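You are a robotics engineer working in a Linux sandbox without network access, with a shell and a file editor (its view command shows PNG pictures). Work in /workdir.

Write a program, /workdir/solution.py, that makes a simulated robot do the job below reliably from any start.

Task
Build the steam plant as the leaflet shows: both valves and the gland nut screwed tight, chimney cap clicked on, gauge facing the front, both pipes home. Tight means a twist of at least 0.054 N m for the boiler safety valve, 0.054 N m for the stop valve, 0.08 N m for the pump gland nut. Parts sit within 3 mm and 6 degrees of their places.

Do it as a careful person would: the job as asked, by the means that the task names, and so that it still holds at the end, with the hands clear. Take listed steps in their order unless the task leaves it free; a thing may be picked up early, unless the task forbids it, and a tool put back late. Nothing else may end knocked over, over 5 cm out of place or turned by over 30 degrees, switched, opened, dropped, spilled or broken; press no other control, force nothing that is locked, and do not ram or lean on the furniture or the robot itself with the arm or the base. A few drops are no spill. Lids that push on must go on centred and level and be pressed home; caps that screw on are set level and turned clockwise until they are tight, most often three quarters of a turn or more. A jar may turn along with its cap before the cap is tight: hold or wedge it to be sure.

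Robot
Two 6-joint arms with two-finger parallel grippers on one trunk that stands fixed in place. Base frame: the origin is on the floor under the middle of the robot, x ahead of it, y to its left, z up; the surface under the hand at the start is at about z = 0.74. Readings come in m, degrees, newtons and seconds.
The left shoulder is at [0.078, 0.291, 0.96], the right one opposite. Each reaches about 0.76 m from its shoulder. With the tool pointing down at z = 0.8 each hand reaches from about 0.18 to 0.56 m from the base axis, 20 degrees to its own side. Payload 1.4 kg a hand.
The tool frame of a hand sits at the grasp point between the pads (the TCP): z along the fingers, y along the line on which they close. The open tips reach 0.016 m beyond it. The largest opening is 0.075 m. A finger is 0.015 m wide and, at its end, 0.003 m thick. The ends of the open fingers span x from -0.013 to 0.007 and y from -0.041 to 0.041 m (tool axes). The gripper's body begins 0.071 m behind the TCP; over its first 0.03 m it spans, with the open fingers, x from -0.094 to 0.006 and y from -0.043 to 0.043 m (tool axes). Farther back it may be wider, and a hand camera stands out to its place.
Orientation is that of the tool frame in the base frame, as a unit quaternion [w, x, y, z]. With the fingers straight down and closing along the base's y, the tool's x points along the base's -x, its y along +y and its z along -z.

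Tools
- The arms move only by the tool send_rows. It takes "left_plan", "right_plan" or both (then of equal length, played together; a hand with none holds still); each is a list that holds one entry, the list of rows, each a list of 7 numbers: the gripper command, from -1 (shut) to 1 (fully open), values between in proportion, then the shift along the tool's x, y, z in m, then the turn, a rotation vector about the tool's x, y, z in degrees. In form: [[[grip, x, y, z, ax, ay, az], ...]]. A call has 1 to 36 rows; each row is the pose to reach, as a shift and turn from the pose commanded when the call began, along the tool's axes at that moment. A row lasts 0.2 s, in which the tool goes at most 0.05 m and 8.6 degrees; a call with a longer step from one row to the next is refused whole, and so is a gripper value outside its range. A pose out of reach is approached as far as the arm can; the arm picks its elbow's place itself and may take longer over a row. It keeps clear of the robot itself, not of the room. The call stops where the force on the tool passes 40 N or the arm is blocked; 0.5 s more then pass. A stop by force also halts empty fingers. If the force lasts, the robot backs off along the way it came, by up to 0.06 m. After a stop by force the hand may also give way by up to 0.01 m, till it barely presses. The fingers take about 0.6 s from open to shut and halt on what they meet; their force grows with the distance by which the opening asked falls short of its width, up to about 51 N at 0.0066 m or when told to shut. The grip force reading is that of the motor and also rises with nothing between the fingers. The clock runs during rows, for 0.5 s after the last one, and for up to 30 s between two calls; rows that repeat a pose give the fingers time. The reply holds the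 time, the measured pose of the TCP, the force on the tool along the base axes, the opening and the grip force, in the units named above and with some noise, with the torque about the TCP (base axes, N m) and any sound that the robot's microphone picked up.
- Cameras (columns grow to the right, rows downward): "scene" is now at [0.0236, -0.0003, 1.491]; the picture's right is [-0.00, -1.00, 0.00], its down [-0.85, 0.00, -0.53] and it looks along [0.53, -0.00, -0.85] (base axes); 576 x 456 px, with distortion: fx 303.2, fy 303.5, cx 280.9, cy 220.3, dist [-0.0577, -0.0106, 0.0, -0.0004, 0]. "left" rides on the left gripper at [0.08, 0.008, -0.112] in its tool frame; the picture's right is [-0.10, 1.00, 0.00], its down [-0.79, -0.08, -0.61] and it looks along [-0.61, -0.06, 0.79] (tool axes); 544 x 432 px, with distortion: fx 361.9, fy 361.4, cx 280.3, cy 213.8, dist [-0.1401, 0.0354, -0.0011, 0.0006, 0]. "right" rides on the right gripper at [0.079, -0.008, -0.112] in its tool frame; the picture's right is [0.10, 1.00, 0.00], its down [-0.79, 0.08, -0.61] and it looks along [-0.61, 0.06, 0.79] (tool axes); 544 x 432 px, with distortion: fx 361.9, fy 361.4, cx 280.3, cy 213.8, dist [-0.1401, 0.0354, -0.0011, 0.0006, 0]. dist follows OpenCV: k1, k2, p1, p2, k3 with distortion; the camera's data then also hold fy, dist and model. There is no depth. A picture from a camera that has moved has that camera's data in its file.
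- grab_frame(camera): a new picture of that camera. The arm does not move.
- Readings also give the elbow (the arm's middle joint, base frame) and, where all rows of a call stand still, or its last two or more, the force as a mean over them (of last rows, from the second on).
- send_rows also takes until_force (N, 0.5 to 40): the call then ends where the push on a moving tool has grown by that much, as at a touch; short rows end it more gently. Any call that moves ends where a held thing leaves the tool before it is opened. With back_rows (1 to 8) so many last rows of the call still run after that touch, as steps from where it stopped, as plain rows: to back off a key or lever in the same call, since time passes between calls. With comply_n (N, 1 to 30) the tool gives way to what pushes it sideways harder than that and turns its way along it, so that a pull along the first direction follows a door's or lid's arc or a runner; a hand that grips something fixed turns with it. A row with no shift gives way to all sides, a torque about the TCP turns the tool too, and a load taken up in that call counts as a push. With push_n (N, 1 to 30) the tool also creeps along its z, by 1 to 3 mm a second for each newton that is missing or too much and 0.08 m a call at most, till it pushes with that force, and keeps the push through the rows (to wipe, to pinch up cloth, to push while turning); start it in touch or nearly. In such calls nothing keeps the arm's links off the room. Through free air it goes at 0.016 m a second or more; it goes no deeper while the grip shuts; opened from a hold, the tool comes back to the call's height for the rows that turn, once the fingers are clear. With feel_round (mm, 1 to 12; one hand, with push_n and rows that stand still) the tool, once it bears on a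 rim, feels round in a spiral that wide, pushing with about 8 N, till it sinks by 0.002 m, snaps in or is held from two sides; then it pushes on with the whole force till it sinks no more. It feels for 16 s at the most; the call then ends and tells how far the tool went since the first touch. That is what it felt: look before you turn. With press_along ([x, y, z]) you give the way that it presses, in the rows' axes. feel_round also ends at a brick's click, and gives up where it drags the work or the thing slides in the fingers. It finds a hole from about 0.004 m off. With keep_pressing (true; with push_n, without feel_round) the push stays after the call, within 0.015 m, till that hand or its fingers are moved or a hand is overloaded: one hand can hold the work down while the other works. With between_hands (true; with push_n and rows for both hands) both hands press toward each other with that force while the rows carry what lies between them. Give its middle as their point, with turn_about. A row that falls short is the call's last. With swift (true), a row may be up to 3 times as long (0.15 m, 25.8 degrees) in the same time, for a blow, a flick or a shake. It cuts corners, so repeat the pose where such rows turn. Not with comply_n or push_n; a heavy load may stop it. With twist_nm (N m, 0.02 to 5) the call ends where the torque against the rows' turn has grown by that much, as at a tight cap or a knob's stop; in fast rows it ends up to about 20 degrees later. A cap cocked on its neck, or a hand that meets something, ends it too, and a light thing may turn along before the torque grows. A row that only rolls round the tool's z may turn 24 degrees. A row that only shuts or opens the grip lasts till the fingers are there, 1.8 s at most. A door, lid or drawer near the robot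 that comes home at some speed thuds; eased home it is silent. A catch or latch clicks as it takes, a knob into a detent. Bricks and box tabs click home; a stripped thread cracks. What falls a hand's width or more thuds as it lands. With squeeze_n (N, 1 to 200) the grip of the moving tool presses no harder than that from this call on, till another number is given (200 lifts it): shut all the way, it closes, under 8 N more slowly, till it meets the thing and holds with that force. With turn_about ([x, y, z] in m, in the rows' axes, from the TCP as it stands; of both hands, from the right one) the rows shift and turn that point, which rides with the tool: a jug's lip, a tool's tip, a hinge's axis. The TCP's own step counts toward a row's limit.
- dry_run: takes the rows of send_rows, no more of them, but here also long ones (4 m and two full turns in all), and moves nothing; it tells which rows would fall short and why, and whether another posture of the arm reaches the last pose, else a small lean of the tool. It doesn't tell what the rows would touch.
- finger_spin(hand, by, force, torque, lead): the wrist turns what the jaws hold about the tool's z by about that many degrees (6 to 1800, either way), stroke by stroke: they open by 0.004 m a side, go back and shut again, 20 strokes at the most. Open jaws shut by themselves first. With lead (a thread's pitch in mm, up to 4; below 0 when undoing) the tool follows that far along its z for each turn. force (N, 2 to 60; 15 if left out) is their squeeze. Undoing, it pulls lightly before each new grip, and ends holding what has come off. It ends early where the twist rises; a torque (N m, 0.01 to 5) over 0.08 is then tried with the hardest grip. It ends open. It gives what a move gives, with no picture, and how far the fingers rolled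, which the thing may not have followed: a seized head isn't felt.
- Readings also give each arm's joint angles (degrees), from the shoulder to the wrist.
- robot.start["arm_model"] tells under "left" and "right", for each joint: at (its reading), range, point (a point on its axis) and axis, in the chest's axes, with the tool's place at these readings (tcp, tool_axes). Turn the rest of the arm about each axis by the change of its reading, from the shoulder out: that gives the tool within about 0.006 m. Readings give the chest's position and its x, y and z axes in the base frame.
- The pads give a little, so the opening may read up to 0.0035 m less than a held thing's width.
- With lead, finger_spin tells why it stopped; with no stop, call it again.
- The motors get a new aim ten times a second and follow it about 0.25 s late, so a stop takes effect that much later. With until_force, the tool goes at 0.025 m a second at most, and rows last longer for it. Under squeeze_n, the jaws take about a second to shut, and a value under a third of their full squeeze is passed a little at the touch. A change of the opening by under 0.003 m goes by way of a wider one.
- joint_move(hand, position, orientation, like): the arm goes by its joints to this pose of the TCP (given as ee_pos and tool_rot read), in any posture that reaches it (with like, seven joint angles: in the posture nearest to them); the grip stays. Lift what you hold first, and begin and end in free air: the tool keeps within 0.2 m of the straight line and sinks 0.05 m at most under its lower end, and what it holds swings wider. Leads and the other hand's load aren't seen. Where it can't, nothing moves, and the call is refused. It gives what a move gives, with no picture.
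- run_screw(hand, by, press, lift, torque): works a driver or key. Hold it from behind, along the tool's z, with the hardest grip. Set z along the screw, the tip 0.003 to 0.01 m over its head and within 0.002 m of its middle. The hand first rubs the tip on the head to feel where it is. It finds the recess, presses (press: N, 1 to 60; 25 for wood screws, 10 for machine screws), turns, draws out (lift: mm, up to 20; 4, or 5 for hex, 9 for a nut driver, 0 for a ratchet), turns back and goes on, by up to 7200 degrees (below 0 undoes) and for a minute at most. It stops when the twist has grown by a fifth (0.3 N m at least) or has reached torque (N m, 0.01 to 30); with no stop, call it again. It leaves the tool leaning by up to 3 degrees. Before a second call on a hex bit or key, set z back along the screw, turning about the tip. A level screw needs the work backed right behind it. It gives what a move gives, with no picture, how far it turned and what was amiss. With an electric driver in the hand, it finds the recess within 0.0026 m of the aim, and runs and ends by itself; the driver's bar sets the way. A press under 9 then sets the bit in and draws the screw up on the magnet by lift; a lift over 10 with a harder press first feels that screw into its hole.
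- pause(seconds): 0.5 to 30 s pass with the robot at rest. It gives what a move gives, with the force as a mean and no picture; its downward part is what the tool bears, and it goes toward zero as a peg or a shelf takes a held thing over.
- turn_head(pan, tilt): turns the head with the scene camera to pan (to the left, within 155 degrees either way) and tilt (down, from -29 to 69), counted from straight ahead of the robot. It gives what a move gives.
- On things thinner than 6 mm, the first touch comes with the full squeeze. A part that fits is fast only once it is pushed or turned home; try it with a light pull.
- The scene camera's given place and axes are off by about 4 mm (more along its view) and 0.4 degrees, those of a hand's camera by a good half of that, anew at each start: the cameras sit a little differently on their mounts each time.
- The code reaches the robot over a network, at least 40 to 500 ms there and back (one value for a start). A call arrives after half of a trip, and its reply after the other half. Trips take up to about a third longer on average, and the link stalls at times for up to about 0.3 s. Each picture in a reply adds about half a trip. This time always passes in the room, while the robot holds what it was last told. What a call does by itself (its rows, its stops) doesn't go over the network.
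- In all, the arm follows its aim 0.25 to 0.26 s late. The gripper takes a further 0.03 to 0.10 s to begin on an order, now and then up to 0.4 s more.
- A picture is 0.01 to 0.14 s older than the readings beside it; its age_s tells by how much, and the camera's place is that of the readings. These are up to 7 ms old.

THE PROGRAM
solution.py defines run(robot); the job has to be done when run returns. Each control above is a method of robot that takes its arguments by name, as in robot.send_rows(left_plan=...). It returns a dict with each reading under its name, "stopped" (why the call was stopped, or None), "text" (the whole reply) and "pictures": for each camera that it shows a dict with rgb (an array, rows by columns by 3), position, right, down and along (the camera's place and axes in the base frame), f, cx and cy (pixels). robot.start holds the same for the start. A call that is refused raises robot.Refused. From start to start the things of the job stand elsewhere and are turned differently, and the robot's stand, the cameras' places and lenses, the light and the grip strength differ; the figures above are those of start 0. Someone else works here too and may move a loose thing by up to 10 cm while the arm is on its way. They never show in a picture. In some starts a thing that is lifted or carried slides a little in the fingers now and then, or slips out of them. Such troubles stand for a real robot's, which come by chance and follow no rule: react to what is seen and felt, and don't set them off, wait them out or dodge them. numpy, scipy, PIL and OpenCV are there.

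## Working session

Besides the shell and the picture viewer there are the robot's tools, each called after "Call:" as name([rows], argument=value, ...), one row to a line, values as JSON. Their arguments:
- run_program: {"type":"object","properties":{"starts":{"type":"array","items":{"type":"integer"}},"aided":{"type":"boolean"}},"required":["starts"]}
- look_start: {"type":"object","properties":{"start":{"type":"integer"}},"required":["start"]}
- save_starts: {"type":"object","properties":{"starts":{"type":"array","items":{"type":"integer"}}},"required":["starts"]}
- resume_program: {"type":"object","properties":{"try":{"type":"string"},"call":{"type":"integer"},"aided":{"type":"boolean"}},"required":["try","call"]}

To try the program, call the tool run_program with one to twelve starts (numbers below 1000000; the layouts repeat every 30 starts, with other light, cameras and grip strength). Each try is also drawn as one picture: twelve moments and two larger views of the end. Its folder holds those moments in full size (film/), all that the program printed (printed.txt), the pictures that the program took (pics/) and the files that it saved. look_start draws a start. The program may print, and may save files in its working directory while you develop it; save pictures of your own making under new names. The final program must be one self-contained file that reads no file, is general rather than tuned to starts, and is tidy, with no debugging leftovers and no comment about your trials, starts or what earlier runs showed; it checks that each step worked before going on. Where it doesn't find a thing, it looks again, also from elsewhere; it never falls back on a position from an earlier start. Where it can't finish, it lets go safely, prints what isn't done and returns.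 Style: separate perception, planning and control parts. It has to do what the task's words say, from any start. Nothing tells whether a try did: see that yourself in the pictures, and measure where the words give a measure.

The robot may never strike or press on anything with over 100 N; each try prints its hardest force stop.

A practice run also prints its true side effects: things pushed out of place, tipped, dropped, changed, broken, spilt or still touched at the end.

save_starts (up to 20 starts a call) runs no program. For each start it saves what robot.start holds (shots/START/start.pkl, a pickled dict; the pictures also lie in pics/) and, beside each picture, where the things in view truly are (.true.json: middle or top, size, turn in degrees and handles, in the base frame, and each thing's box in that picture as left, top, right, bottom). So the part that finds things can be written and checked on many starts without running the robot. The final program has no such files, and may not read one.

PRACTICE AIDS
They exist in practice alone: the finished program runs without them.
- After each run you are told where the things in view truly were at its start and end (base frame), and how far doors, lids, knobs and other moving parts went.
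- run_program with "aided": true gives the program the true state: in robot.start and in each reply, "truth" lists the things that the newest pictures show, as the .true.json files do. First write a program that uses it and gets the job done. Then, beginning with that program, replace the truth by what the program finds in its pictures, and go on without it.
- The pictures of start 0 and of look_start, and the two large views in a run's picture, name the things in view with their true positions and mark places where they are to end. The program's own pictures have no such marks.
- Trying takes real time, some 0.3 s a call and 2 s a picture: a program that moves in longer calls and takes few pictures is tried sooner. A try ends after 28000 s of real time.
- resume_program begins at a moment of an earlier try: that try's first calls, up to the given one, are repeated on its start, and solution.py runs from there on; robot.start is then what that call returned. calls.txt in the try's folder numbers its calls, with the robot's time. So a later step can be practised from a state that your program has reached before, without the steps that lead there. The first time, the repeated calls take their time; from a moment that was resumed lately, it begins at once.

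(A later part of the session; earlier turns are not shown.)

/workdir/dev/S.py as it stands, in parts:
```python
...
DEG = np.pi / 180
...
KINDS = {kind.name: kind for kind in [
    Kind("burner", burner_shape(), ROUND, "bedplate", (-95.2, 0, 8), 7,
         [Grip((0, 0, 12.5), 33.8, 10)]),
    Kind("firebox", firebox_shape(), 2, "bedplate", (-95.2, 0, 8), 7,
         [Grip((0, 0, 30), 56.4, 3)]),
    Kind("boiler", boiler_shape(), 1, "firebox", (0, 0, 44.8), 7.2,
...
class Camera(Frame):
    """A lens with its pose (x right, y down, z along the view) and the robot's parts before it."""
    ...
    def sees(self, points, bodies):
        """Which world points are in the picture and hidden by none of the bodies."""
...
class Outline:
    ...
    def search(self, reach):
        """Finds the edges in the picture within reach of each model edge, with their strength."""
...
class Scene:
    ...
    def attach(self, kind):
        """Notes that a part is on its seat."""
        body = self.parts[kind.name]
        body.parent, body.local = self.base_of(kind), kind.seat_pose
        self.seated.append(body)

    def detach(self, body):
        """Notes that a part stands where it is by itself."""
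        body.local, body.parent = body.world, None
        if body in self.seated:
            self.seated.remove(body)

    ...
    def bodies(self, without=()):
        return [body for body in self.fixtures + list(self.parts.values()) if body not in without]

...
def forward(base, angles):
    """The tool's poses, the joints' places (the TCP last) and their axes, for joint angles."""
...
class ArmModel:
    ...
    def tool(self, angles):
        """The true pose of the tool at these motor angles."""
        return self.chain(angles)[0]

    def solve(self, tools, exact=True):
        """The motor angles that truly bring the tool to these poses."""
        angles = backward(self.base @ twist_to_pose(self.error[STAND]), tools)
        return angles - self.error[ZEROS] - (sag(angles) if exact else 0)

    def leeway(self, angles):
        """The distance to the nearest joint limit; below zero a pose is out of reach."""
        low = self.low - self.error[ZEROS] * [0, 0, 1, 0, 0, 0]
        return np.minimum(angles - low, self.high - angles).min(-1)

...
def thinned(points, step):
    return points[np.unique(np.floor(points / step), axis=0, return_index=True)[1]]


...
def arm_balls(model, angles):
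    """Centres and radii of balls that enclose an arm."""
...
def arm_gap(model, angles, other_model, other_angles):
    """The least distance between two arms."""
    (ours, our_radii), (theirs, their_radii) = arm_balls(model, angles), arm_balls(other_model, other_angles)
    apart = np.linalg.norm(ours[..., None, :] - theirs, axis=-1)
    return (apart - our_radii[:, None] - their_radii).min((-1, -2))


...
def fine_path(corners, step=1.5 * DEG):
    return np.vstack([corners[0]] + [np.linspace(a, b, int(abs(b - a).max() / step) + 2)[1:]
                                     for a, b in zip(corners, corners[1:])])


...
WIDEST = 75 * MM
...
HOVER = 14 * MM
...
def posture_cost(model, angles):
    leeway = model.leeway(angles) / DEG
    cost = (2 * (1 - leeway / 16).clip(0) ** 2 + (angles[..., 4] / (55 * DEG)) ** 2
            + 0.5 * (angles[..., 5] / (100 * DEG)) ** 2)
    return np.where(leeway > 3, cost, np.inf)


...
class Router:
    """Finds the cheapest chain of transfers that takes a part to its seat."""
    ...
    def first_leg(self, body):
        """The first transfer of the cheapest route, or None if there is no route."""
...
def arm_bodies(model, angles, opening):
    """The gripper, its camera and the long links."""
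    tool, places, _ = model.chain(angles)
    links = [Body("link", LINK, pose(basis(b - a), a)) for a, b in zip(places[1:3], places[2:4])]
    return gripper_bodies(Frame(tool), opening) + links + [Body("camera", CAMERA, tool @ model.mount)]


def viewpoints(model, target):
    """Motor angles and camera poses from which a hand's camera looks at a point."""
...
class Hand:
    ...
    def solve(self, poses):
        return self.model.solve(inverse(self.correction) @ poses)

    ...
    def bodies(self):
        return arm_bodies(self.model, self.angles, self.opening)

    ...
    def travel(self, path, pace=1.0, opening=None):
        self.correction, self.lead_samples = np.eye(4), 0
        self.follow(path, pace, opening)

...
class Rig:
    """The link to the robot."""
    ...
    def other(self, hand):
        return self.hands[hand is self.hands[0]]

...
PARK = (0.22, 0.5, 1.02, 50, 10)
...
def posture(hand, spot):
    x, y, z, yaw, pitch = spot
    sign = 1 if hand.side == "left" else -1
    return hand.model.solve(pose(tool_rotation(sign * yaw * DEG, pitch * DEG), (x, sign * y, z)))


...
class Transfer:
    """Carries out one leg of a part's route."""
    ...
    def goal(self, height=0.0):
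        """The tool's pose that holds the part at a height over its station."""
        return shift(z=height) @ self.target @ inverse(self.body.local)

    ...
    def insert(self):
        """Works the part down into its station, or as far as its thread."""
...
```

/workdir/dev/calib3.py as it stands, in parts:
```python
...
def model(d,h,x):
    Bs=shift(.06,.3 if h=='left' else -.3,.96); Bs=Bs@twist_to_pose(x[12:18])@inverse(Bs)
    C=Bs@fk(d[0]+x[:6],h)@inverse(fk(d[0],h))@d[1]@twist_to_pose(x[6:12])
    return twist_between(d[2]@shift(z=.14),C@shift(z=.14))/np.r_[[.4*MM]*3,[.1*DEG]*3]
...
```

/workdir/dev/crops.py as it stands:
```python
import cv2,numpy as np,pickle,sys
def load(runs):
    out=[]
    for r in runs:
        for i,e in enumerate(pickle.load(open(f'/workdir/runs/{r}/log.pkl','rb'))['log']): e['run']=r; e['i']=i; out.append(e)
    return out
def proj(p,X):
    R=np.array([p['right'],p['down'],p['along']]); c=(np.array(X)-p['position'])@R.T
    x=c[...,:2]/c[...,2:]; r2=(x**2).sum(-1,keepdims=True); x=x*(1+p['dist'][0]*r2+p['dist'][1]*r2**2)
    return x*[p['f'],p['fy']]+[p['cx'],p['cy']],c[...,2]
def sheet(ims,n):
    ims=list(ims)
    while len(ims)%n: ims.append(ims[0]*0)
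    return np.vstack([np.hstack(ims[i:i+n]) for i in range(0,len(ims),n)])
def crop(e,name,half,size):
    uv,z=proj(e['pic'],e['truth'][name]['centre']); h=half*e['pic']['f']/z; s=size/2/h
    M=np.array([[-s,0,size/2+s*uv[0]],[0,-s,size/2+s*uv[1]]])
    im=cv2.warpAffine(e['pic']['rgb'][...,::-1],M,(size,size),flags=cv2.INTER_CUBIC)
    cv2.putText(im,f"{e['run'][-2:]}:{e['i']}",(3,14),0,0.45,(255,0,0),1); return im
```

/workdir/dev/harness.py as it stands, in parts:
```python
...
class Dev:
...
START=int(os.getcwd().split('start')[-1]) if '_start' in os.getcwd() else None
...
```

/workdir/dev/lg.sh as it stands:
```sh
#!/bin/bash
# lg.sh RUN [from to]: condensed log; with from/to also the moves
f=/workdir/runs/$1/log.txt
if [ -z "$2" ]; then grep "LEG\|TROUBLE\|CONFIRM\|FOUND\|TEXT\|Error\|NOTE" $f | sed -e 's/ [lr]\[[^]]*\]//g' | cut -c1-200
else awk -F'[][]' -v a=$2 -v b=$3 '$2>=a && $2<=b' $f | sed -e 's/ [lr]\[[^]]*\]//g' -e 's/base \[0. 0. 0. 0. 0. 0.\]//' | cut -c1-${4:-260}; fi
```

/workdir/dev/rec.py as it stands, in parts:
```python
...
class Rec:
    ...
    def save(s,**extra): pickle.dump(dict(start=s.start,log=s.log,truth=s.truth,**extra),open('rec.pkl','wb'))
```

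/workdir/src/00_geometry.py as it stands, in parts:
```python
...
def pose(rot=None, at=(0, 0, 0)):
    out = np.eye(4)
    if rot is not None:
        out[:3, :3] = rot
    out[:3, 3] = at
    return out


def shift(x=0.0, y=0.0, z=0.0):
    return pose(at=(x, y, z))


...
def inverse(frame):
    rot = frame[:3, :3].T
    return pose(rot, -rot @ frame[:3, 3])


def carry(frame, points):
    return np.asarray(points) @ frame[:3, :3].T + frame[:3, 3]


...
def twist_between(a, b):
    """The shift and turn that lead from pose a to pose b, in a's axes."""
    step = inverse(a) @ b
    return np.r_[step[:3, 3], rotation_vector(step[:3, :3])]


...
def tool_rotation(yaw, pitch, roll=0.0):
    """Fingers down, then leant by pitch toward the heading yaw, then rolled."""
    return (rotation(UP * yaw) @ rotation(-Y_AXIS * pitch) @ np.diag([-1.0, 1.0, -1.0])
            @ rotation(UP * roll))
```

```bash
cd /workdir
dev/lg.sh 020_start69; echo; dev/lg.sh 020_start39; grep -v PID /tmp/top.txt | awk '$9>5{print $1,$2,$6,$9,$12}' | head -12
```

```text
[38] === LEG firebox left final pick 0@95 put 0@-0 width 56 
[65] CONFIRM firebox True q 0.77 base q [0.93, 0.89] [0. 0.4 -0.2 0.2 0.2 0.1] TRUE [0.47, 0.165, 0.783] yaw -90.0 tilt 0 z [0.757, 0.809]
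[65] === LEG boiler left final pick 0@-125 put 0@-0 width 56 
[93] CONFIRM boiler True q 0.70 base q [0.72, 0.82] [-0.2 0.4 0.5 -0.3 0.1 0.2] TRUE [0.469, 0.156, 0.852] yaw -90.0 tilt 0 z [0.802, 0.902]
[93] === LEG stop valve left final pick 11@-4 put 10@-16 width 16 
[133] TEXT ['stopped in row 8 (left hand): the torque grew by the amount asked; the commanded pose is now the measured one'] 
[148] TEXT ['stopped in row 12 (left hand): the torque grew by the amount asked; the commanded pose is now the measured one'] 
[153] TEXT ['stopped in row 15 (left hand): the torque grew by the amount asked; the commanded pose is now the measured one'] 
[159] CONFIRM stop valve True q 0.74 base q [0.59, 0.77] [0.1 -0. -0.6 -0.3 -0.3 -0.] TRUE [0.47, 0.146, 0.908] yaw 32.0 tilt 0 z [0.893, 0.922]
[159] === LEG gauge left final pick 11@-1 put 10@0 width 31 
[186] CONFIRM gauge True q 0.74 base q [0.69, 0.86] [0.9 0.3 1.3 0.4 -1.4 -0.4] TRUE [0.433, 0.165, 0.897] yaw -90.0 tilt 0 z [0.87, 0.925]
[186] === LEG chimney left final pick 20@-5 put 20@-60 width 18 
[212] CONFIRM chimney True q 0.87 base q [0.7, 0.85] [0.4 -0.5 -0.6 -0.3 0.2 0.] TRUE [0.469, 0.165, 0.927] yaw -150.0 tilt 0 z [0.89, 0.964]
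[212] === LEG cap left final pick 21@-20 put 20@-15 width 28 
[213] TEXT ["left hand out of reach, approached as far as the arm can: row 15 (row 15: the arm would meet the robot's body; short by 0.041 m and 5.0 degrees)"] 
[214] TROUBLE the cap is not where it was TRUE [0.335, 0.2, 0.757] yaw -90.0 tilt 0 z [0.749, 0.765] 
[226] FOUND cap [338.11 203.69 756.84] q 1.08 TRUE [0.335, 0.2, 0.757] yaw -90.0 tilt 0 z [0.749, 0.765] 
[226] === LEG cap left final pick 20@5 put 20@-15 width 28 
[244] TEXT ['heard: snap'] 
[252] CONFIRM cap True q 0.74 base q [0.78, 0.96] [0.4 0. 0.8 -0.8 -0.2 -0.] TRUE [0.469, 0.165, 0.964] yaw -110.0 tilt 0 z [0.956, 0.972]

[38] === LEG tank right final pick 0@169 put 0@35 width 50 
[65] CONFIRM tank True q 0.75 base q [0.9, 0.85] [-0.2 -0.3 -0. -0.1 -0.2 0.1] TRUE [0.47, -0.021, 0.788] yaw -90.0 tilt 0 z [0.757, 0.819]
[65] === LEG pump right final pick 31@-39 put 30@0 width 53 
[95] CONFIRM pump True q 0.77 base q [0.91, 0.92] [-0.1 0.2 0.1 -0. 0. -0.1] TRUE [0.47, 0.059, 0.793] yaw -90.0 tilt 0 z [0.757, 0.83]
[95] === LEG strainer right final pick 10@-5 put 10@-15 width 18 
[109] TROUBLE the right arm does not reach TRUE [0.469, -0.028, 0.85] yaw 8.0 tilt 5 z [0.827, 0.873] 
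[109] === LEG strainer right [0.39 0.03 0.75] pick 10@-15 put 6@19 width 18 
[112] TROUBLE in send send_rows was refused: row 1 steps farther than a row can; nothing moved 
[112] TROUBLE send_rows was refused: row 1 steps farther than a row can; nothing moved TRUE [0.398, 0.018, 0.784] yaw 98.0 tilt 10 z [0.761, 0.808] 
[112] === LEG strainer right [0.46 -0.18 0.75] pick 6@42 put 7@3 width 18 
[115] TROUBLE the strainer has shifted in the jaws TRUE [0.458, -0.189, 0.787] yaw 69.0 tilt 8 z [0.764, 0.81] 
[115] === LEG strainer right [0.33 -0.26 0.75] pick 7@35 put 22@-177 width 18 
[116] TEXT ["left hand out of reach, approached as far as the arm can: row 24 (row 24: the arm would meet the robot's body; short by 0.007 m and 1.0 degrees)"] 
[119] TROUBLE the strainer has shifted in the jaws TRUE [0.328, -0.27, 0.797] yaw 43.0 tilt 36 z [0.772, 0.821] 
[119] === LEG strainer right [0.46 -0.18 0.75] pick 21@-164 put 14@14 width 18 
[128] === LEG strainer right final pick 10@19 put 10@15 width 18 
[130] TROUBLE the strainer is not where it was TRUE [0.466, -0.191, 0.771] yaw 38.0 tilt 0 z [0.749, 0.793] 
[142] FOUND strainer [460.14 -182.33 771.29] q 0.86 TRUE [0.466, -0.191, 0.771] yaw 38.0 tilt 0 z [0.749, 0.793] 
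[142] === LEG strainer right final pick 10@-15 put 10@15 width 18 
[144] TROUBLE the strainer is not where it was TRUE [0.466, -0.191, 0.771] yaw 38.0 tilt 0 z [0.749, 0.793] 
[156] FOUND strainer [460.03 -182.43 771.25] q 0.82 TRUE [0.466, -0.191, 0.771] yaw 38.0 tilt 0 z [0.749, 0.793] 
[156] === LEG strainer right final pick 10@60 put 10@15 width 18 
[158] TROUBLE the strainer is not where it was TRUE [0.466, -0.191, 0.771] yaw 38.0 tilt 0 z [0.749, 0.793] 
[170] FOUND strainer [460.03 -182.29 771.17] q 0.85 TRUE [0.466, -0.191, 0.771] yaw 38.0 tilt 0 z [0.749, 0.793] 
[170] === LEG strainer right final pick 10@-54 put 10@15 width 18 
[172] TROUBLE the strainer is not where it was TRUE [0.466, -0.191, 0.771] yaw 38.0 tilt 0 z [0.749, 0.793] 
4417 agent 154016 26.6 python3.13
4425 agent 161772 26.1 python3.13
4417 agent 135496 7.5 python3.13
4425 agent 155672 6.8 python3.13
4417 agent 163224 12.2 python3.13
```

```bash
cd /workdir; dev/lg.sh 020_start39 96 131 210 | grep -v "^\[[0-9]*\] END"; python3 - <<'EOF'
import cv2,glob,numpy as np
ims=[]
for f in sorted(glob.glob('/workdir/runs/020_start39/m/*strainer.jpg'),key=lambda f:int(f.split('/')[-1].split('_')[0])):
    a=cv2.imread(f); ims+=[a[i:i+260,j:j+260] for i in range(0,a.shape[0],260) for j in range(0,a.shape[1],260) if a[i:i+260,j:j+260].max()>30]
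import sys; sys.path.insert(0,'/workdir/dev'); from crops import sheet
cv2.imwrite('/tmp/a.jpg',sheet(ims[:18],6))
EOF
```

```text
[96] 11 r gap 29.9 F[-0. 1. -0.] tcp-part[-14.5 -2. 90.4] 
[97] sight strainer q 0.65 moved [1. 0.7 -0.4]
[98] 4 r gap 29.9 F[1. -1. 2.] tcp-part[-7.2 3.1 27.7] 
[99] sight strainer q 0.68 moved [0. -0.1 0.]
[100] 2 r gap 29.9 F[1. -0. 0.] tcp-part[-6.6 1.8 17.3] 
[101] 2 r gap 29.9 F[0. 1. 0.] tcp-part[-6. 0.9 17.] 
[102] 2 r gap 29.9 F[1. 0. 1.] tcp-part[-2.8 0.9 5.9] 
[103] 2 r gap 29.9 F[0. 0. -0.] tcp-part[1. 1.1 0.5] 
[104] 2 r gap 29.9 F[-0. 0. 0.] tcp-part[-0.7 0.4 -1.3] 
[105] 1 r gap 16.5 F[1. -0. 1.] tcp-part[-0.5 0.2 -1.4] 
[106] 3 r gap 16.5 F[0. 0. -1.] off[-58.7 -309.3 -4.8] rot[-0.7 -4.8 15.] 
[107] 12 l gap 75.0 F[1. -0. 0.] 
[108] 17 r gap 16.5 F[-2. -2. -0.] off[-0.1 -0.3 67.2] rot[0.2 0.2 -0.1] 
[109] measure strainer q 0.71 in hand [1.7 -0.5 -0.1] [-2.5 -4.5 1.1] base [-0.1 -0.5 0.3 0. 0. -0.] [0.78] r gap 16.5 F[-2. -2. -0.] off[3.4 0.2 67.1] rot[1.6 -4.8 -0.8] TRUE [0.469, -0.028, 0.85] yaw 8.0 tilt
[109] TROUBLE the right arm does not reach TRUE [0.469, -0.028, 0.85] yaw 8.0 tilt 5 z [0.827, 0.873] 
[109] === LEG strainer right [0.39 0.03 0.75] pick 10@-15 put 6@19 width 18 
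[110] 2 l gap 75.0 F[-2. -2. -2.] 
[111] 22 r gap 16.5 F[3. 2. 1.] off[2.9 -0.1 13.3] rot[-0.2 -0.4 -0.2] 
[112] measure strainer q 0.44 in hand [-2.2 -0.2 1.9] [1.2 1.9 0.2] base r gap 16.5 F[3. 2. 1.] off[4.9 -0.8 11.3] rot[-2.5 -1.1 -0.7] TRUE [0.398, 0.018, 0.784] yaw 98.0 tilt 10 z [0.761, 0.808]
[112] TROUBLE in send send_rows was refused: row 1 steps farther than a row can; nothing moved 
[112] TROUBLE send_rows was refused: row 1 steps farther than a row can; nothing moved TRUE [0.398, 0.018, 0.784] yaw 98.0 tilt 10 z [0.761, 0.808] 
[112] === LEG strainer right [0.46 -0.18 0.75] pick 6@42 put 7@3 width 18 
[113] 2 l gap 75.0 F[0. 0. 0.] 
[114] 14 r gap 16.5 F[-4. -2. -1.] off[-3.7 2. 13.8] rot[0.1 0.2 0.4] 
[115] measure strainer q 0.53 in hand [4.1 -0.2 8.3] [0.7 -28.9 0.3] base r gap 16.5 F[-4. -2. -1.] off[10.9 17.1 13.8] rot[20. -20.6 0.9] TRUE [0.458, -0.189, 0.787] yaw 69.0 tilt 8 z [0.764, 0.81]
[115] TROUBLE the strainer has shifted in the jaws TRUE [0.458, -0.189, 0.787] yaw 69.0 tilt 8 z [0.764, 0.81] 
[115] === LEG strainer right [0.33 -0.26 0.75] pick 7@35 put 22@-177 width 18 
[116] TEXT ["left hand out of reach, approached as far as the arm can: row 24 (row 24: the arm would meet the robot's body; short by 0.007 m and 1.0 degrees)"] 
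[116] 25 l gap 75.0 F[-0. 4. 2.] 
[117] 11 r gap 16.5 F[-3. -0. 1.] off[1.9 0.7 16.4] rot[0.5 -0.3 -0.1] 
[119] measure strainer q 0.69 in hand [-8.5 1.3 -7.1] [0.4 36.1 0.9] base r gap 16.5 F[-3. -0. 1.] off[-19.8 -3.7 30.4] rot[-9.8 34.3 -1.] TRUE [0.328, -0.27, 0.797] yaw 43.0 tilt 36 z [0.772, 0.821]
[119] TROUBLE the strainer has shifted in the jaws TRUE [0.328, -0.27, 0.797] yaw 43.0 tilt 36 z [0.772, 0.821] 
[119] === LEG strainer right [0.46 -0.18 0.75] pick 21@-164 put 14@14 width 18 
[120] 9 l gap 75.0 F[-1. 2. 0.] 
[121] 11 r gap 16.5 F[2. 2. -1.] off[-1. -1.4 11.7] rot[-0.2 0.5 -0.3] 
[123] measure strainer q 0.72 in hand [-0.3 -0.5 0.1] [-0.6 0.6 0.5] base r gap 16.5 F[2. 2. -1.] off[-0.7 -2.4 11.5] rot[0.6 1. -0.8] TRUE [0.464, -0.192, 0.782] yaw 23.0 tilt 1 z [0.76, 0.805]
[124] 12 r gap 16.5 F[-0. -0. 1.] off[1. -1.5 1.3] rot[-0.3 -0.1 -0.5] 
[125] 2 r gap 16.5 F[-1. -1. -0.] off[1.1 -2.4 1.4] rot[-0.3 -0.1 -0.6] 
[126] 1 r gap 30.6 F[-1. -1. -0.] tcp-part[-0.5 0.8 0.1] 
[127] 3 r gap 30.6 F[-0. -1. -2.] tcp-part[-5.4 -0.9 30.1] 
[128] 3 r gap 30.6 F[3. -0. -0.] tcp-part[-26.7 -3.3 86.1] 
[128] === LEG strainer right final pick 10@19 put 10@15 width 18 
[129] 3 r gap 30.6 F[-2. -0. -1.] tcp-part[-16.5 -4.8 87.7] 
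[130] sight strainer q 0.42 moved [-0.2 1.2 -1.4]
[130] TROUBLE the strainer is not where it was TRUE [0.466, -0.191, 0.771] yaw 38.0 tilt 0 z [0.749, 0.793] 
[131] 5 l gap 75.0 F[1. 0. -1.] 
```

View /tmp/a.jpg

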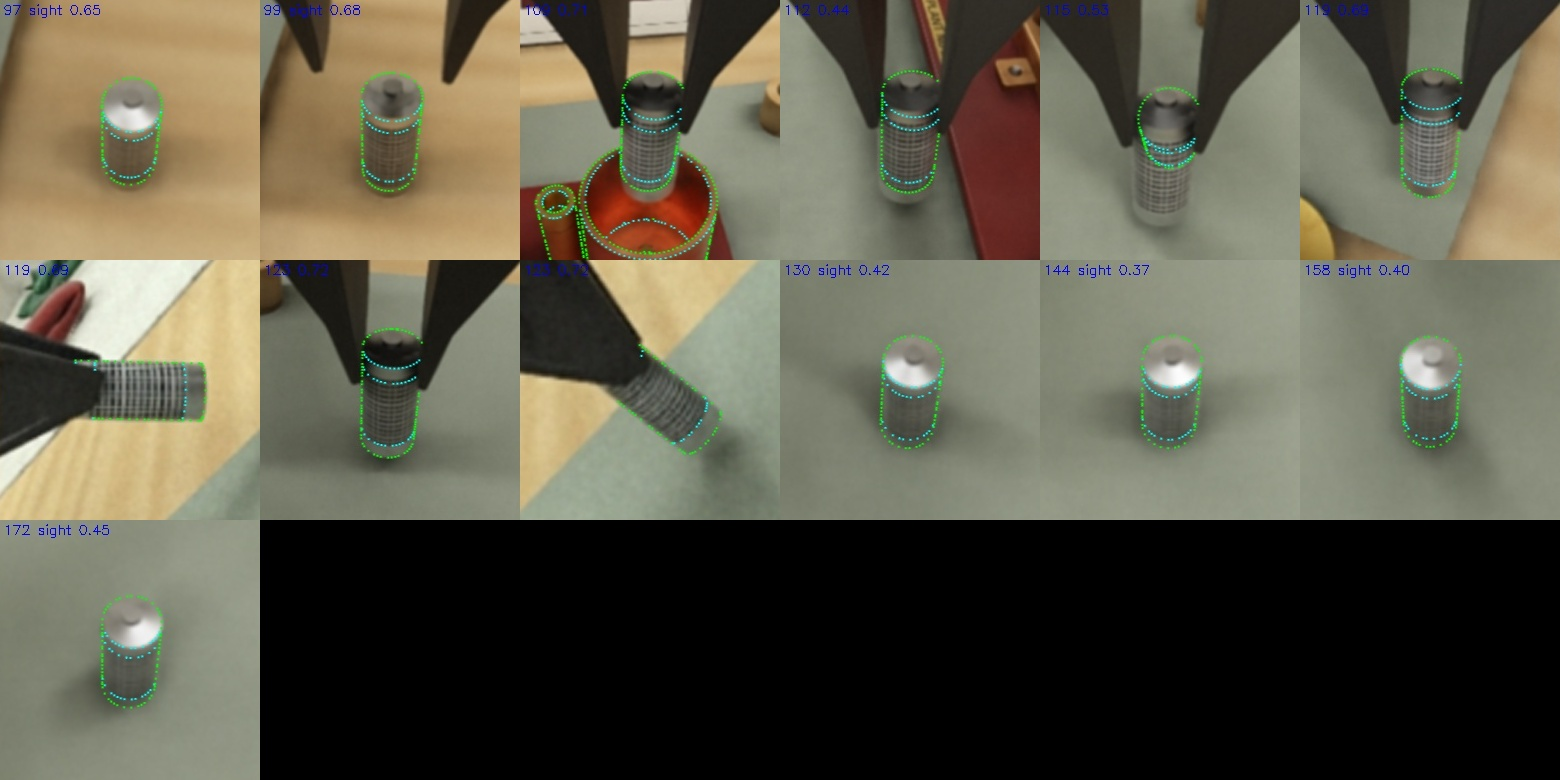

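```bash
cd /workdir/dev && cat > /tmp/t.py <<'EOF'
import sys; sys.path.insert(0,'/workdir/dev')
from viz import *
import pickle
B,k=pickle.load(open('/workdir/runs/015_start9/m/ck102.pkl','rb')); sc=B.scene; L,R=B.rig.hands; L.load=None; sc.detach(sc.parts['boiler']); sc.attach(KINDS['boiler'])
for n in('tank','pump'): sc.attach(KINDS[n])
for h in(L,R): h.angles=posture(h,PARK); h.frame.local=h.model.tool(h.angles)
k=KINDS['strainer']; b=sc.parts[k.name]; leg=Router(sc,B.rig.hands,k).first_leg(b); T=Transfer(B.watcher,k,leg); hand=leg.hand; obs=B.rig.other(hand)
b.local,b.parent,hand.load=inverse(leg.put),hand.frame,b
hover=T.goal(T.rim+HOVER); path=hand.model.solve(np.array([hover,T.goal(),T.goal()@shift(z=-.06)])); print(hand.model.leeway(path)/DEG)
marks=carry(shift(z=T.entry+.003)@T.target,thinned(k.shape.skin,.008)); hiding=sc.bodies([b])+arm_bodies(hand.model,path[0],.018)
angles,tools=viewpoints(obs.model,marks.mean(0)); ok=np.isfinite(posture_cost(obs.model,angles)); print(ok.sum())
for q in path: ok&=arm_gap(obs.model,angles,hand.model,q)>.035
print(ok.sum()); print(np.sort([Camera(obs.optics,t@obs.model.mount).sees(marks,hiding).mean() for t in tools[ok][::10]])[::-1][:20])
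EOF
python3 /tmp/t.py; cd /workdir; cat > solution.py <<'EOF'
import sys; sys.path.insert(0,'/workdir/dev')
from harness import *
@guarded
def run(robot):
    D=Dev(robot); rig=Rig(D); L,R=rig.hands; rng=np.random.default_rng(START); out=[]
    for h in (L,R): h.travel([posture(h,PARK)],opening=WIDEST)
    for rep in range(8):
        A,O=(L,R) if rep%2 else (R,L)
        A.travel([posture(A,PARK)]); O.travel([posture(O,PARK)])
        tgt=np.array([rng.uniform(.35,.6),rng.uniform(-.1,.1),.88])
        q,t=viewpoints(O.model,tgt); ok=np.isfinite(posture_cost(O.model,q))&(t[:,2,3]>.93)&(t[:,0,3]<.55)&(t[:,0,3]>.22)&(t[:,2,2]<-.5); q=q[ok]; O.travel([q[rng.integers(len(q))]])
        tools=np.array([pose(tool_rotation(rng.uniform(-1.2,1.2),rng.uniform(-.3,1.2),rng.uniform(-2,2)),(rng.uniform(.15,.6),rng.uniform(-.25,.25),rng.uniform(.76,1.05))) for _ in range(3000)])
        q=A.model.solve(tools); q=q[A.model.leeway(q)>3*DEG]; g=arm_gap(A.model,q,O.model,O.angles)
        for qq in list(q[(g>-.02)&(g<.08)][:45])+list(q[g>.12][:15]):
            tw=twist_between(forward(A.model.base,A.aim)[0],forward(A.model.base,qq)[0])/[1,1,1,DEG,DEG,DEG]
            path=fine_path([A.aim,qq],abs(qq-A.aim).max()/7); rows=[[1,*(twist_between(forward(A.model.base,A.aim)[0],x)/[1,1,1,DEG,DEG,DEG]).tolist()] for x in forward(A.model.base,path[1:])[0]]
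            r=robot.dry_run(**{A.side+'_plan':[rows]}); out.append((A.side,path[1:],O.angles.copy(),r['text']))
    pickle.dump((out,L.model,R.model),open('dry.pkl','wb'))
EOF
```

```text
[13.93 26.86 21.5 ]
1967
486
[0.52 0.48 0.44 0.41 0.39 0.38 0.38 0.3  0.3  0.16 0.16 0.16 0.14 0.14 0.14 0.14 0.14 0.08 0.06 0.06]
```

Call:
run_program(starts=[9])

```text
start 9: the program ran to its end; ended at 170 s after 506 calls; force stops 0; side effects: none; picture: runs/021_start9/film.png
truly, at the start (base frame, m): gas burner middle [0.373, -0.049, 0.758], turned -176.0 degrees; firebox middle [0.291, 0.359, 0.775], turned -121.0 degrees; upright boiler middle [0.482, 0.337, 0.799], turned 88.0 degrees; tall chimney middle [0.54, 0.27, 0.786], turned -95.0 degrees; small boiler gauge middle [0.335, 0.135, 0.779], turned -90.0 degrees; feed pump middle [0.379, -0.414, 0.776], turned -129.0 degrees; pump ram middle [0.291, -0.006, 0.755], turned -52.0 degrees; copper feed tank middle [0.419, -0.211, 0.78], turned 3.0 degrees; water strainer middle [0.408, -0.339, 0.762], turned 23.0 degrees; feed tank lid middle [0.266, -0.226, 0.758], turned 49.0 degrees; wide copper pipe middle [0.335, 0.055, 0.782], turned -90.0 degrees; narrow copper pipe middle [0.335, -0.04, 0.776], turned -90.0 degrees; boiler safety valve middle [0.405, 0.27, 0.767], turned -90.0 degrees; stop valve middle [0.482, 0.251, 0.763], turned 37.0 degrees; copper chimney cap middle [0.335, 0.2, 0.757], turned -90.0 degrees; pump gland nut middle [0.346, -0.121, 0.757], turned 129.0 degrees
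truly, at the end (base frame, m): gas burner middle [0.373, -0.049, 0.758], turned -176.0 degrees; firebox middle [0.291, 0.359, 0.775], turned -121.0 degrees; upright boiler middle [0.482, 0.337, 0.799], turned 88.0 degrees; tall chimney middle [0.54, 0.27, 0.786], turned -95.0 degrees; small boiler gauge middle [0.335, 0.135, 0.779], turned -90.0 degrees; feed pump middle [0.379, -0.414, 0.776], turned -129.0 degrees; pump ram middle [0.291, -0.006, 0.755], turned -52.0 degrees; copper feed tank middle [0.419, -0.211, 0.78], turned 3.0 degrees; water strainer middle [0.408, -0.339, 0.762], turned 23.0 degrees; wide copper pipe middle [0.335, 0.055, 0.782], turned -90.0 degrees; narrow copper pipe middle [0.335, -0.04, 0.776], turned -90.0 degrees; boiler safety valve middle [0.405, 0.27, 0.767], turned -90.0 degrees; stop valve middle [0.482, 0.251, 0.763], turned 37.0 degrees; copper chimney cap middle [0.335, 0.2, 0.757], turned -90.0 degrees; pump gland nut middle [0.346, -0.121, 0.757], turned 129.0 degrees; steam plant board middle [0.435, 0.07, 0.757], turned -90.0 degrees
calls 26 pics 0 sim 158s real 117s waiting 28s cpu 3s
```

```bash
cd /workdir/dev && cat > /tmp/t.py <<'EOF'
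import sys; sys.path.insert(0,'/workdir/dev')
from viz import *
import pickle,re,collections
out,ML,MR=pickle.load(open('/workdir/runs/021_start9/dry.pkl','rb'))
print(collections.Counter(re.sub(r'[\d.]+','#',o[3])[:150] for o in out).most_common(6))
rows=[]
for side,path,qo,text in out:
    A,O=(ML,MR) if side=='left' else (MR,ML)
    bad=[int(x) for x in re.findall(r'row (\d+): the arm would meet',text)]; anyb=[int(x) for x in re.findall(r'row (\d+):',text)]
    first=min(anyb,default=99)
    for i,q in enumerate(path,1):
        if i<=first and (i<first or i in bad): rows.append((arm_gap(A,q,O,qo),i in bad,*A.tool(q)[:3,3],side=='left',*q,*qo))
rows=np.array(rows); np.save('/tmp/rows.npy',rows)
for lo,hi in zip(np.r_[-50,np.arange(-20,100,10)],np.r_[np.arange(-20,100,10),999]):
    m=(rows[:,0]*1e3>=lo)&(rows[:,0]*1e3<hi); print(lo,hi,m.sum(),int(rows[m,1].sum()))
print(rows[(rows[:,1]>0)&(rows[:,0]>.03)][:,:6].round(3)[:20])
EOF
python3 /tmp/t.py
```

```text
[('every row is in reach', 315), ('right hand would fall short: row #, #, # (row #: the arm would meet the other arm; short by # m and # degrees; another posture of the arm reaches the ', 15), ("right hand would fall short: row # (row #: the arm would meet the robot's body; short by # m and # degrees; no clear posture reaches the last pose fro", 15), ('left hand would fall short: row # (row #: the arm would meet the other arm; short by # m and # degrees; no clear posture reaches the last pose from he', 15), ('right hand would fall short: row # (row #: the arm would meet the other arm; short by # m and # degrees; no clear posture reaches the last pose from h', 13), ("left hand would fall short: row # (row #: the arm would meet the robot's body; short by # m and # degrees; no clear posture reaches the last pose from",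 13)]
-50 -20 34 26
-20 -10 37 21
-10 0 33 11
0 10 38 8
10 20 65 12
20 30 52 7
30 40 59 7
40 50 65 6
50 60 53 1
60 70 81 4
70 80 84 5
80 90 60 1
90 999 2968 23
[[ 0.12  1.    0.25 -0.    0.82  0.  ]
 [ 0.19  1.    0.24 -0.13  0.8   0.  ]
 [ 0.2   1.    0.16 -0.1   0.87  0.  ]
 [ 0.16  1.    0.21 -0.18  0.9   0.  ]
 [ 0.23  1.    0.21 -0.26  0.95  0.  ]
 [ 0.12  1.    0.17 -0.09  0.85  0.  ]
 [ 0.04  1.    0.28  0.13  0.83  1.  ]
 [ 0.04  1.    0.23  0.09  0.88  1.  ]
 [ 0.2   1.    0.25  0.29  0.96  1.  ]
 [ 0.23  1.    0.2   0.22  0.82  1.  ]
 [ 0.11  1.    0.23  0.15  0.84  1.  ]
 [ 0.04  1.    0.3  -0.05  0.79  1.  ]
 [ 0.03  1.    0.27  0.01  0.94  0.  ]
 [ 0.03  1.    0.33  0.02  0.8   0.  ]
 [ 0.07  1.    0.19 -0.1   0.81  0.  ]
 [ 0.14  1.    0.21 -0.09  0.85  0.  ]
 [ 0.25  1.    0.16 -0.21  0.9   0.  ]
 [ 0.2   1.    0.18 -0.1   0.8   0.  ]
 [ 0.13  1.    0.24 -0.03  0.86  0.  ]
 [ 0.1   1.    0.31 -0.16  0.82  1.  ]]
```

```bash
cd /workdir/dev && cat > /tmp/t.py <<'EOF'
import sys; sys.path.insert(0,'/workdir/dev')
from viz import *
import pickle,re,collections
out,ML,MR=pickle.load(open('/workdir/runs/021_start9/dry.pkl','rb'))
print(collections.Counter(x for o in out for x in re.findall(r'row \d+: ([^;]*);',o[3])))
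D=[]
for side,path,qo,text in out:
    A,O=(ML,MR) if side=='left' else (MR,ML)
    m=re.search(r'short: row (\d+).*?\(row (\d+): ([^;]*); short by ([\d.]+) m',text); first=int(m.group(1)) if m else 99
    for i,q in enumerate(path,1):
        if i<=first: D.append((A,O,q,qo,'' if i<first else m.group(3),float(m.group(4)) if i==first else 0))
g=np.array([arm_gap(A,q,O,qo) for A,O,q,qo,*_ in D]); oa=np.array(['other' in d[4] for d in D]); body=np.array(['body' in d[4] for d in D]); free=np.array([d[4]=='' for d in D])
print('other arm gaps',np.sort(g[oa]*1e3)[::-1][:25].round(0))
for i in np.flatnonzero(oa)[np.argsort(-g[oa])[:8]]:
    A,O,q,qo,*_=D[i]; (a,ra),(b,rb)=arm_balls(A,q),arm_balls(O,qo); d=np.linalg.norm(a[:,None]-b,axis=-1)-ra[:,None]-rb; print(round(g[i]*1e3),np.unravel_index(d.argmin(),d.shape),D[i][5])
P=np.array([(forward(A.base,q)[0]@A.mount)[:3,3] for A,O,q,*_ in D]); W=np.array([carry(forward(A.base,q)[0],[-.044,0,-.12]) for A,O,q,*_ in D]); J=np.array([forward(A.base,q)[1] for A,O,q,*_ in D]); Q=np.array([d[2] for d in D])
for i in np.flatnonzero(body)[::2]: print(D[i][0].side[0],'cam',P[i],'wr',W[i],'j4',J[i,3],'q',(Q[i]/DEG).round(0),D[i][5])
print(ML.base[:3,3])
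pickle.dump((D,oa,body,free),open('/tmp/D.pkl','wb'))
EOF
python3 /tmp/t.py
```

```text
Counter({'the arm would meet the other arm': 111, "the arm would meet the robot's body": 41, "the arm can't take that pose from this posture": 5, 'joint 6 at its end (1 is at the shoulder)': 5, 'joint 4 at its end (1 is at the shoulder)': 3})
other arm gaps [57. 44. 43. 40. 38. 37. 36. 34. 32. 31. 29. 28. 28. 25. 20. 20. 18. 18. 18. 16. 15. 13. 13. 12. 12.]
57 (np.int64(11), np.int64(2)) 0.102
44 (np.int64(12), np.int64(15)) 0.105
43 (np.int64(7), np.int64(10)) 0.017
40 (np.int64(8), np.int64(10)) 0.031
38 (np.int64(8), np.int64(11)) 0.067
37 (np.int64(7), np.int64(10)) 0.079
36 (np.int64(8), np.int64(0)) 0.047
34 (np.int64(7), np.int64(14)) 0.005
r cam [ 0.12 -0.03  0.86] wr [ 0.22 -0.09  0.91] j4 [ 0.16 -0.17  0.98] q [  55.   15.   71. -140.   -9.  -72.] 0.084
r cam [ 0.09 -0.17  0.97] wr [ 0.07 -0.05  0.94] j4 [ 0.03 -0.04  1.05] q [ 96.  13.  44. -46. -48.   0.] 0.052
r cam [ 0.11 -0.34  1.  ] wr [ 0.13 -0.22  1.04] j4 [ 0.08 -0.25  1.13] q [ 69. -56.  64. -32. -48.   9.] 0.018
l cam [0.12 0.27 0.98] wr [0.21 0.25 1.06] j4 [0.15 0.25 1.16] q [-31. -40.  54. -43.  41.  24.] 0.021
l cam [0.17 0.23 0.93] wr [0.18 0.11 0.96] j4 [0.15 0.13 1.07] q [-62.  -7.  58. -68.  22. -19.] 0.009
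r cam [ 0.11 -0.13  0.94] wr [ 0.14 -0.01  0.92] j4 [0.11 0.02 1.02] q [ 81.  27.  30. -41. -46. -12.] 0.043
r cam [ 0.22 -0.19  0.89] wr [ 0.15 -0.09  0.92] j4 [ 0.13 -0.12  1.04] q [ 67.   1.  62. -78.   1.  57.] 0.065
l cam [ 0.18 -0.17  0.85] wr [ 0.25 -0.12  0.93] j4 [ 0.21 -0.07  1.02] q [-68.  40.   9. -84.  36.  77.] 0.017
l cam [ 0.17 -0.08  0.87] wr [ 0.26 -0.12  0.93] j4 [ 0.24 -0.16  1.03] q [-68.  60. -34. -13.  45.  63.] 0.009
l cam [ 0.2  -0.09  0.94] wr [ 0.13 -0.19  0.95] j4 [ 0.12 -0.17  1.06] q [-83.  52. -25. -39.  11. -39.] 0.065
l cam [ 0.11 -0.1   0.84] wr [ 0.16 -0.2   0.89] j4 [ 0.12 -0.19  1.  ] q [-82.  62. -30. -41.  41.  25.] 0.081
l cam [ 0.11 -0.2   0.89] wr [ 0.22 -0.16  0.9 ] j4 [ 0.22 -0.16  1.02] q [-71.  59. -28. -30.   4.  93.] 0.007
l cam [ 0.15 -0.02  0.82] wr [0.24 0.01 0.9 ] j4 [0.2  0.03 1.01] q [-62.  26.  37. -84.  33.  72.] 0.05
r cam [ 0.07 -0.2   0.87] wr [ 0.18 -0.23  0.93] j4 [ 0.14 -0.25  1.04] q [ 33. -29.  80. -74. -10. -46.] 0.033
l cam [0.12 0.05 0.9 ] wr [0.21 0.13 0.9 ] j4 [0.23 0.11 1.02] q [-48.  15.  48. -53.  -2.  91.] 0.045
l cam [0.13 0.07 0.84] wr [0.22 0.09 0.92] j4 [0.17 0.14 1.01] q [ -55.    6.   63. -108.   20.   54.] 0.076
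l cam [0.15 0.27 0.96] wr [0.23 0.3  1.05] j4 [0.15 0.3  1.14] q [  3. -42.  60. -60. -11.  14.] 0.016
r cam [0.08 0.08 0.81] wr [0.12 0.11 0.93] j4 [0.08 0.02 0.98] q [  86.   34.   31. -122.  -39.  -24.] 0.136
r cam [ 0.23 -0.22  0.96] wr [ 0.19 -0.1   0.96] j4 [ 0.19 -0.1   1.08] q [ 58.   2.  47. -52.  -7.  46.] 0.005
r cam [ 0.12 -0.04  0.93] wr [ 0.21 -0.12  0.9 ] j4 [ 0.16 -0.19  0.99] q [  48.    8.   74. -125.   11. -102.] 0.018
l cam [0.17 0.14 0.85] wr [0.28 0.15 0.91] j4 [0.25 0.15 1.02] q [-38.  14.  50. -74.  22.  46.] 0.014
[0.06 0.3  0.96]
```

```bash
cd /workdir/dev && cat > /tmp/t.py <<'EOF'
import sys; sys.path.insert(0,'/workdir/dev')
from viz import *
import pickle
from scipy.optimize import minimize
D,oa,body,free=pickle.load(open('/tmp/D.pkl','rb'))
a=np.array([arm_balls(A,q)[0] for A,O,q,*_ in D]); b=np.array([arm_balls(O,qo)[0] for A,O,q,qo,*_ in D]); r0=arm_balls(D[0][0],D[0][2])[1]
d=np.linalg.norm(a[:,:,None]-b[:,None],axis=-1); grp=np.array([0,0,0,1,2,2,2,3,4,5,6,6,7,7,8,9,10,11])
def gap(p): r=r0+p[grp]*1e-3; return (d-r[:,None]-r).min((1,2))
def loss(g,bad): return np.logaddexp(0,g[bad]/.005).sum()*2+np.logaddexp(0,-g[free]/.005).sum()
m=minimize(lambda p: loss(gap(p),oa)+.01*(p**2).sum(),np.zeros(12),method='Powell'); g=gap(m.x); print(((r0*1e3)+m.x[grp]).round(0)); print(np.sort(g[oa])[::-1][:8]*1e3,np.sort(g[free])[:12]*1e3,[(g[free]<x).sum() for x in(0,.01,.02,.03)])
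r=r0+m.x[grp]*1e-3
def bg(p):
    c=a[:,7:]; slab=np.hypot((c[...,0]-p[0]).clip(0),(c[...,2]-p[1]).clip(0)); col=np.sqrt((c[...,0]-.06)**2+(abs(c[...,1])-.3)**2+(c[...,2]-p[2]).clip(0)**2)-p[3]; pole=np.hypot(c[...,0],c[...,1])-p[4]
    return (np.minimum(np.minimum(slab,col),pole)-r[7:]).min(1)
m=minimize(lambda p: loss(bg(p),body),[.17,.88,.97,.06,.04],method='Nelder-Mead'); g=bg(m.x); print(m.x.round(3).tolist(),np.sort(g[body])[::-1][:8]*1e3,np.sort(g[free])[:12]*1e3)
EOF
python3 /tmp/t.py
```

```text
[79. 79. 79. 55. 61. 61. 61. 71. 75. 45. 30. 30. 44. 44. 38. 34. 14.  4.]
[41.72 38.15 35.33 28.63 28.54 18.98 18.43 16.88] [-25.6  -25.45 -24.6  -24.04 -19.4  -18.15 -17.73 -16.11 -15.26 -14.89 -14.48 -13.84] [np.int64(49), np.int64(79), np.int64(117), np.int64(168)]
[0.161, 0.862, 0.925, 0.085, -0.023] [12.17  4.99  1.51  1.04 -0.33 -1.18 -1.24 -3.32] [-12.21 -10.59 -10.45  -9.46  -7.69  -7.27  -5.5   -1.24  -0.25   3.37   3.65   3.87]
```

```bash
cd /workdir; dev/lg.sh 020_start69 107 158 200 | grep -v " 1 l gap\|TEXT\| 2 l gap" | sed 's/in hand.*\] l gap/ l gap/'; dev/lg.sh 020_start69 238 247 200 | sed 's/in hand.*\] l gap/ l gap/'
```

```text
[107] 5 r gap 75.0 F[1. 1. 2.] 
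[108] 24 l gap 14.5 F[-4. 3. -2.] off[-0.7 -1.2 19.6] rot[-0. -0.3 0.] 
[110] measure stop valve q 0.77  l gap 14.5 F[-4. 3. -2.] off[-0.7 0.2 19.6] rot[-0.4 -0.9 0.3] TRUE [0.469, 0.146
[113] 3 l gap 14.5 F[2. -1. 1.] off[-0.1 0.4 4.2] rot[0. 0.1 -0.1] 
[114] 20 l gap 14.5 F[1. -1. 2.] off[0.7 -0.2 2.8] rot[0.2 0.1 0.1] 
[116] measure stop valve q 0.77  l gap 14.5 F[1. -1. 2.] off[0.4 -0.5 1.9] rot[-1. -1.1 0.1] TRUE [0.47, 0.144, 0.911]
[118] 13 l gap 15.0 F[-2. 0. -1.] off[-0.1 -0.5 1.7] rot[-2.1 0.2 -95.5] 
[118] stroke end [0.02 -0.15 0.05] l gap 15.0 F[-2. 0. -1.] off[-0.1 -0.5 1.7] rot[-2.1 0.2 -95.5] 
[121] 28 l gap 28.1 F[-2. 0. -0.] off[-0.1 1.7 1.7] rot[0.9 -2.5 95.9] 
[123] 25 l gap 15.2 F[3. -0. -0.] off[0.9 1.3 2.1] rot[-0.1 -0.2 -95.4] 
[123] stroke end [0.02 0.03 0.02] l gap 15.2 F[3. -0. -0.] off[0.9 1.3 2.1] rot[-0.1 -0.2 -95.4] 
[126] 28 l gap 27.1 F[4. -1. 0.] off[0.9 -0.6 2.7] rot[0. -0.3 95.6] 
[128] 25 l gap 15.2 F[-5. 2. -0.] off[-0.1 1.2 1.4] rot[-0.2 0. -95.3] 
[128] stroke end [0.02 -0.02 0.05] l gap 15.2 F[-5. 2. -0.] off[-0.1 1.2 1.4] rot[-0.2 0. -95.3] 
[131] 28 l gap 27.1 F[2. -2. 1.] off[0.8 -0.3 1.8] rot[0.1 -0.1 95.9] 
[133] 25 l gap 15.2 F[1. 1. 2.] off[-1.2 -0.4 1.1] rot[-0.1 0.1 50.8] stopped in row 8 (left hand): the torque grew by the amount asked; the commanded pose is now the measured one 
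[133] stroke end [0.01 0.01 -0.06] l gap 15.2 F[1. 1. 2.] off[-1.2 -0.4 1.1] rot[-0.1 0.1 50.8] 
[136] 9 l gap 27.1 F[-4. 0. -1.] off[1.1 -0. 1.1] rot[0. -0.2 96.1] 
[138] 25 l gap 15.2 F[1. 0. 1.] off[0.2 1.1 0.9] rot[0.1 0.2 -95.4] 
[138] stroke end [0.02 -0.03 0.03] l gap 15.2 F[1. 0. 1.] off[0.2 1.1 0.9] rot[0.1 0.2 -95.4] 
[141] 28 l gap 27.1 F[1. 0. 0.] off[1.2 -1. 2.8] rot[-0.1 -0.5 96.1] 
[143] 25 l gap 15.0 F[-2. -0. -0.] off[0.6 1.7 1.9] rot[-0.2 -0.2 -95.6] 
[143] stroke end [0.03 -0.05 0.05] l gap 15.0 F[-2. -0. -0.] off[0.6 1.7 1.9] rot[-0.2 -0.2 -95.6] 
[146] 28 l gap 28.1 F[-0. 0. -0.] off[0.1 -0.9 0.7] rot[0.1 -0.3 95.9] 
[148] 25 l gap 15.2 F[3. -1. 1.] off[-2.8 0.7 -0.4] rot[-0.1 0.7 23.8] stopped in row 12 (left hand): the torque grew by the amount asked; the commanded pose is now the measured one 
[148] stroke end [-0.02 -0.02 -0.05] l gap 15.2 F[3. -1. 1.] off[-2.8 0.7 -0.4] rot[-0.1 0.7 23.8] 
[151] 12 l gap 27.1 F[5. -2. 0.] off[0.4 -1.2 0.4] rot[-0.1 -0.3 96.2] 
[153] 25 l gap 15.2 F[2. -1. 1.] off[-3.1 2.3 -0.3] rot[-0. 0.8 -10.3] stopped in row 15 (left hand): the torque grew by the amount asked; the commanded pose is now the measured one 
[156] 3 l gap 27.1 F[-2. 2. -2.] tcp-part[-4.9 0.9 27.9] 
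[239] measure cap q 0.77  l gap 26.7 F[-0. -2. -1.] off[-2.5 -0.4 23.6] rot[0.2 0.3 -0.] TRUE [0.467, 0.164, 0.987] y
[240] 2 l gap 26.7 F[0. -1. -0.] off[1.4 -0.1 15.3] rot[0. -0.1 0.] 
[241] 2 l gap 26.7 F[2. -0. 0.] off[1. 0.2 11.4] rot[0.1 0. 0.] 
[242] 3 l gap 26.7 F[-0. -0. -0.] off[-0.2 0.2 4.] rot[0.2 0.4 0.1] 
[243] 20 l gap 26.7 F[3. -2. 3.] off[0.7 0.5 1.8] rot[-0. 0.2 0.2] 
[244] TEXT ['heard: snap'] 
[244] 9 l gap 26.7 F[-2. 0. 10.] off[0.3 0.5 -1.] rot[-0. 0.2 -0.1] 
[246] measure cap q 0.77  l gap 26.7 F[-2. 0. 10.] off[-0.1 0.1 0.7] rot[0.1 0.4 0.1] TRUE [0.469, 0.165, 0.964] yaw -1
[247] 4 l gap 26.7 F[-3. 1. -1.] off[0.1 -1.3 1.9] rot[0. -0.1 -0.1] 
```

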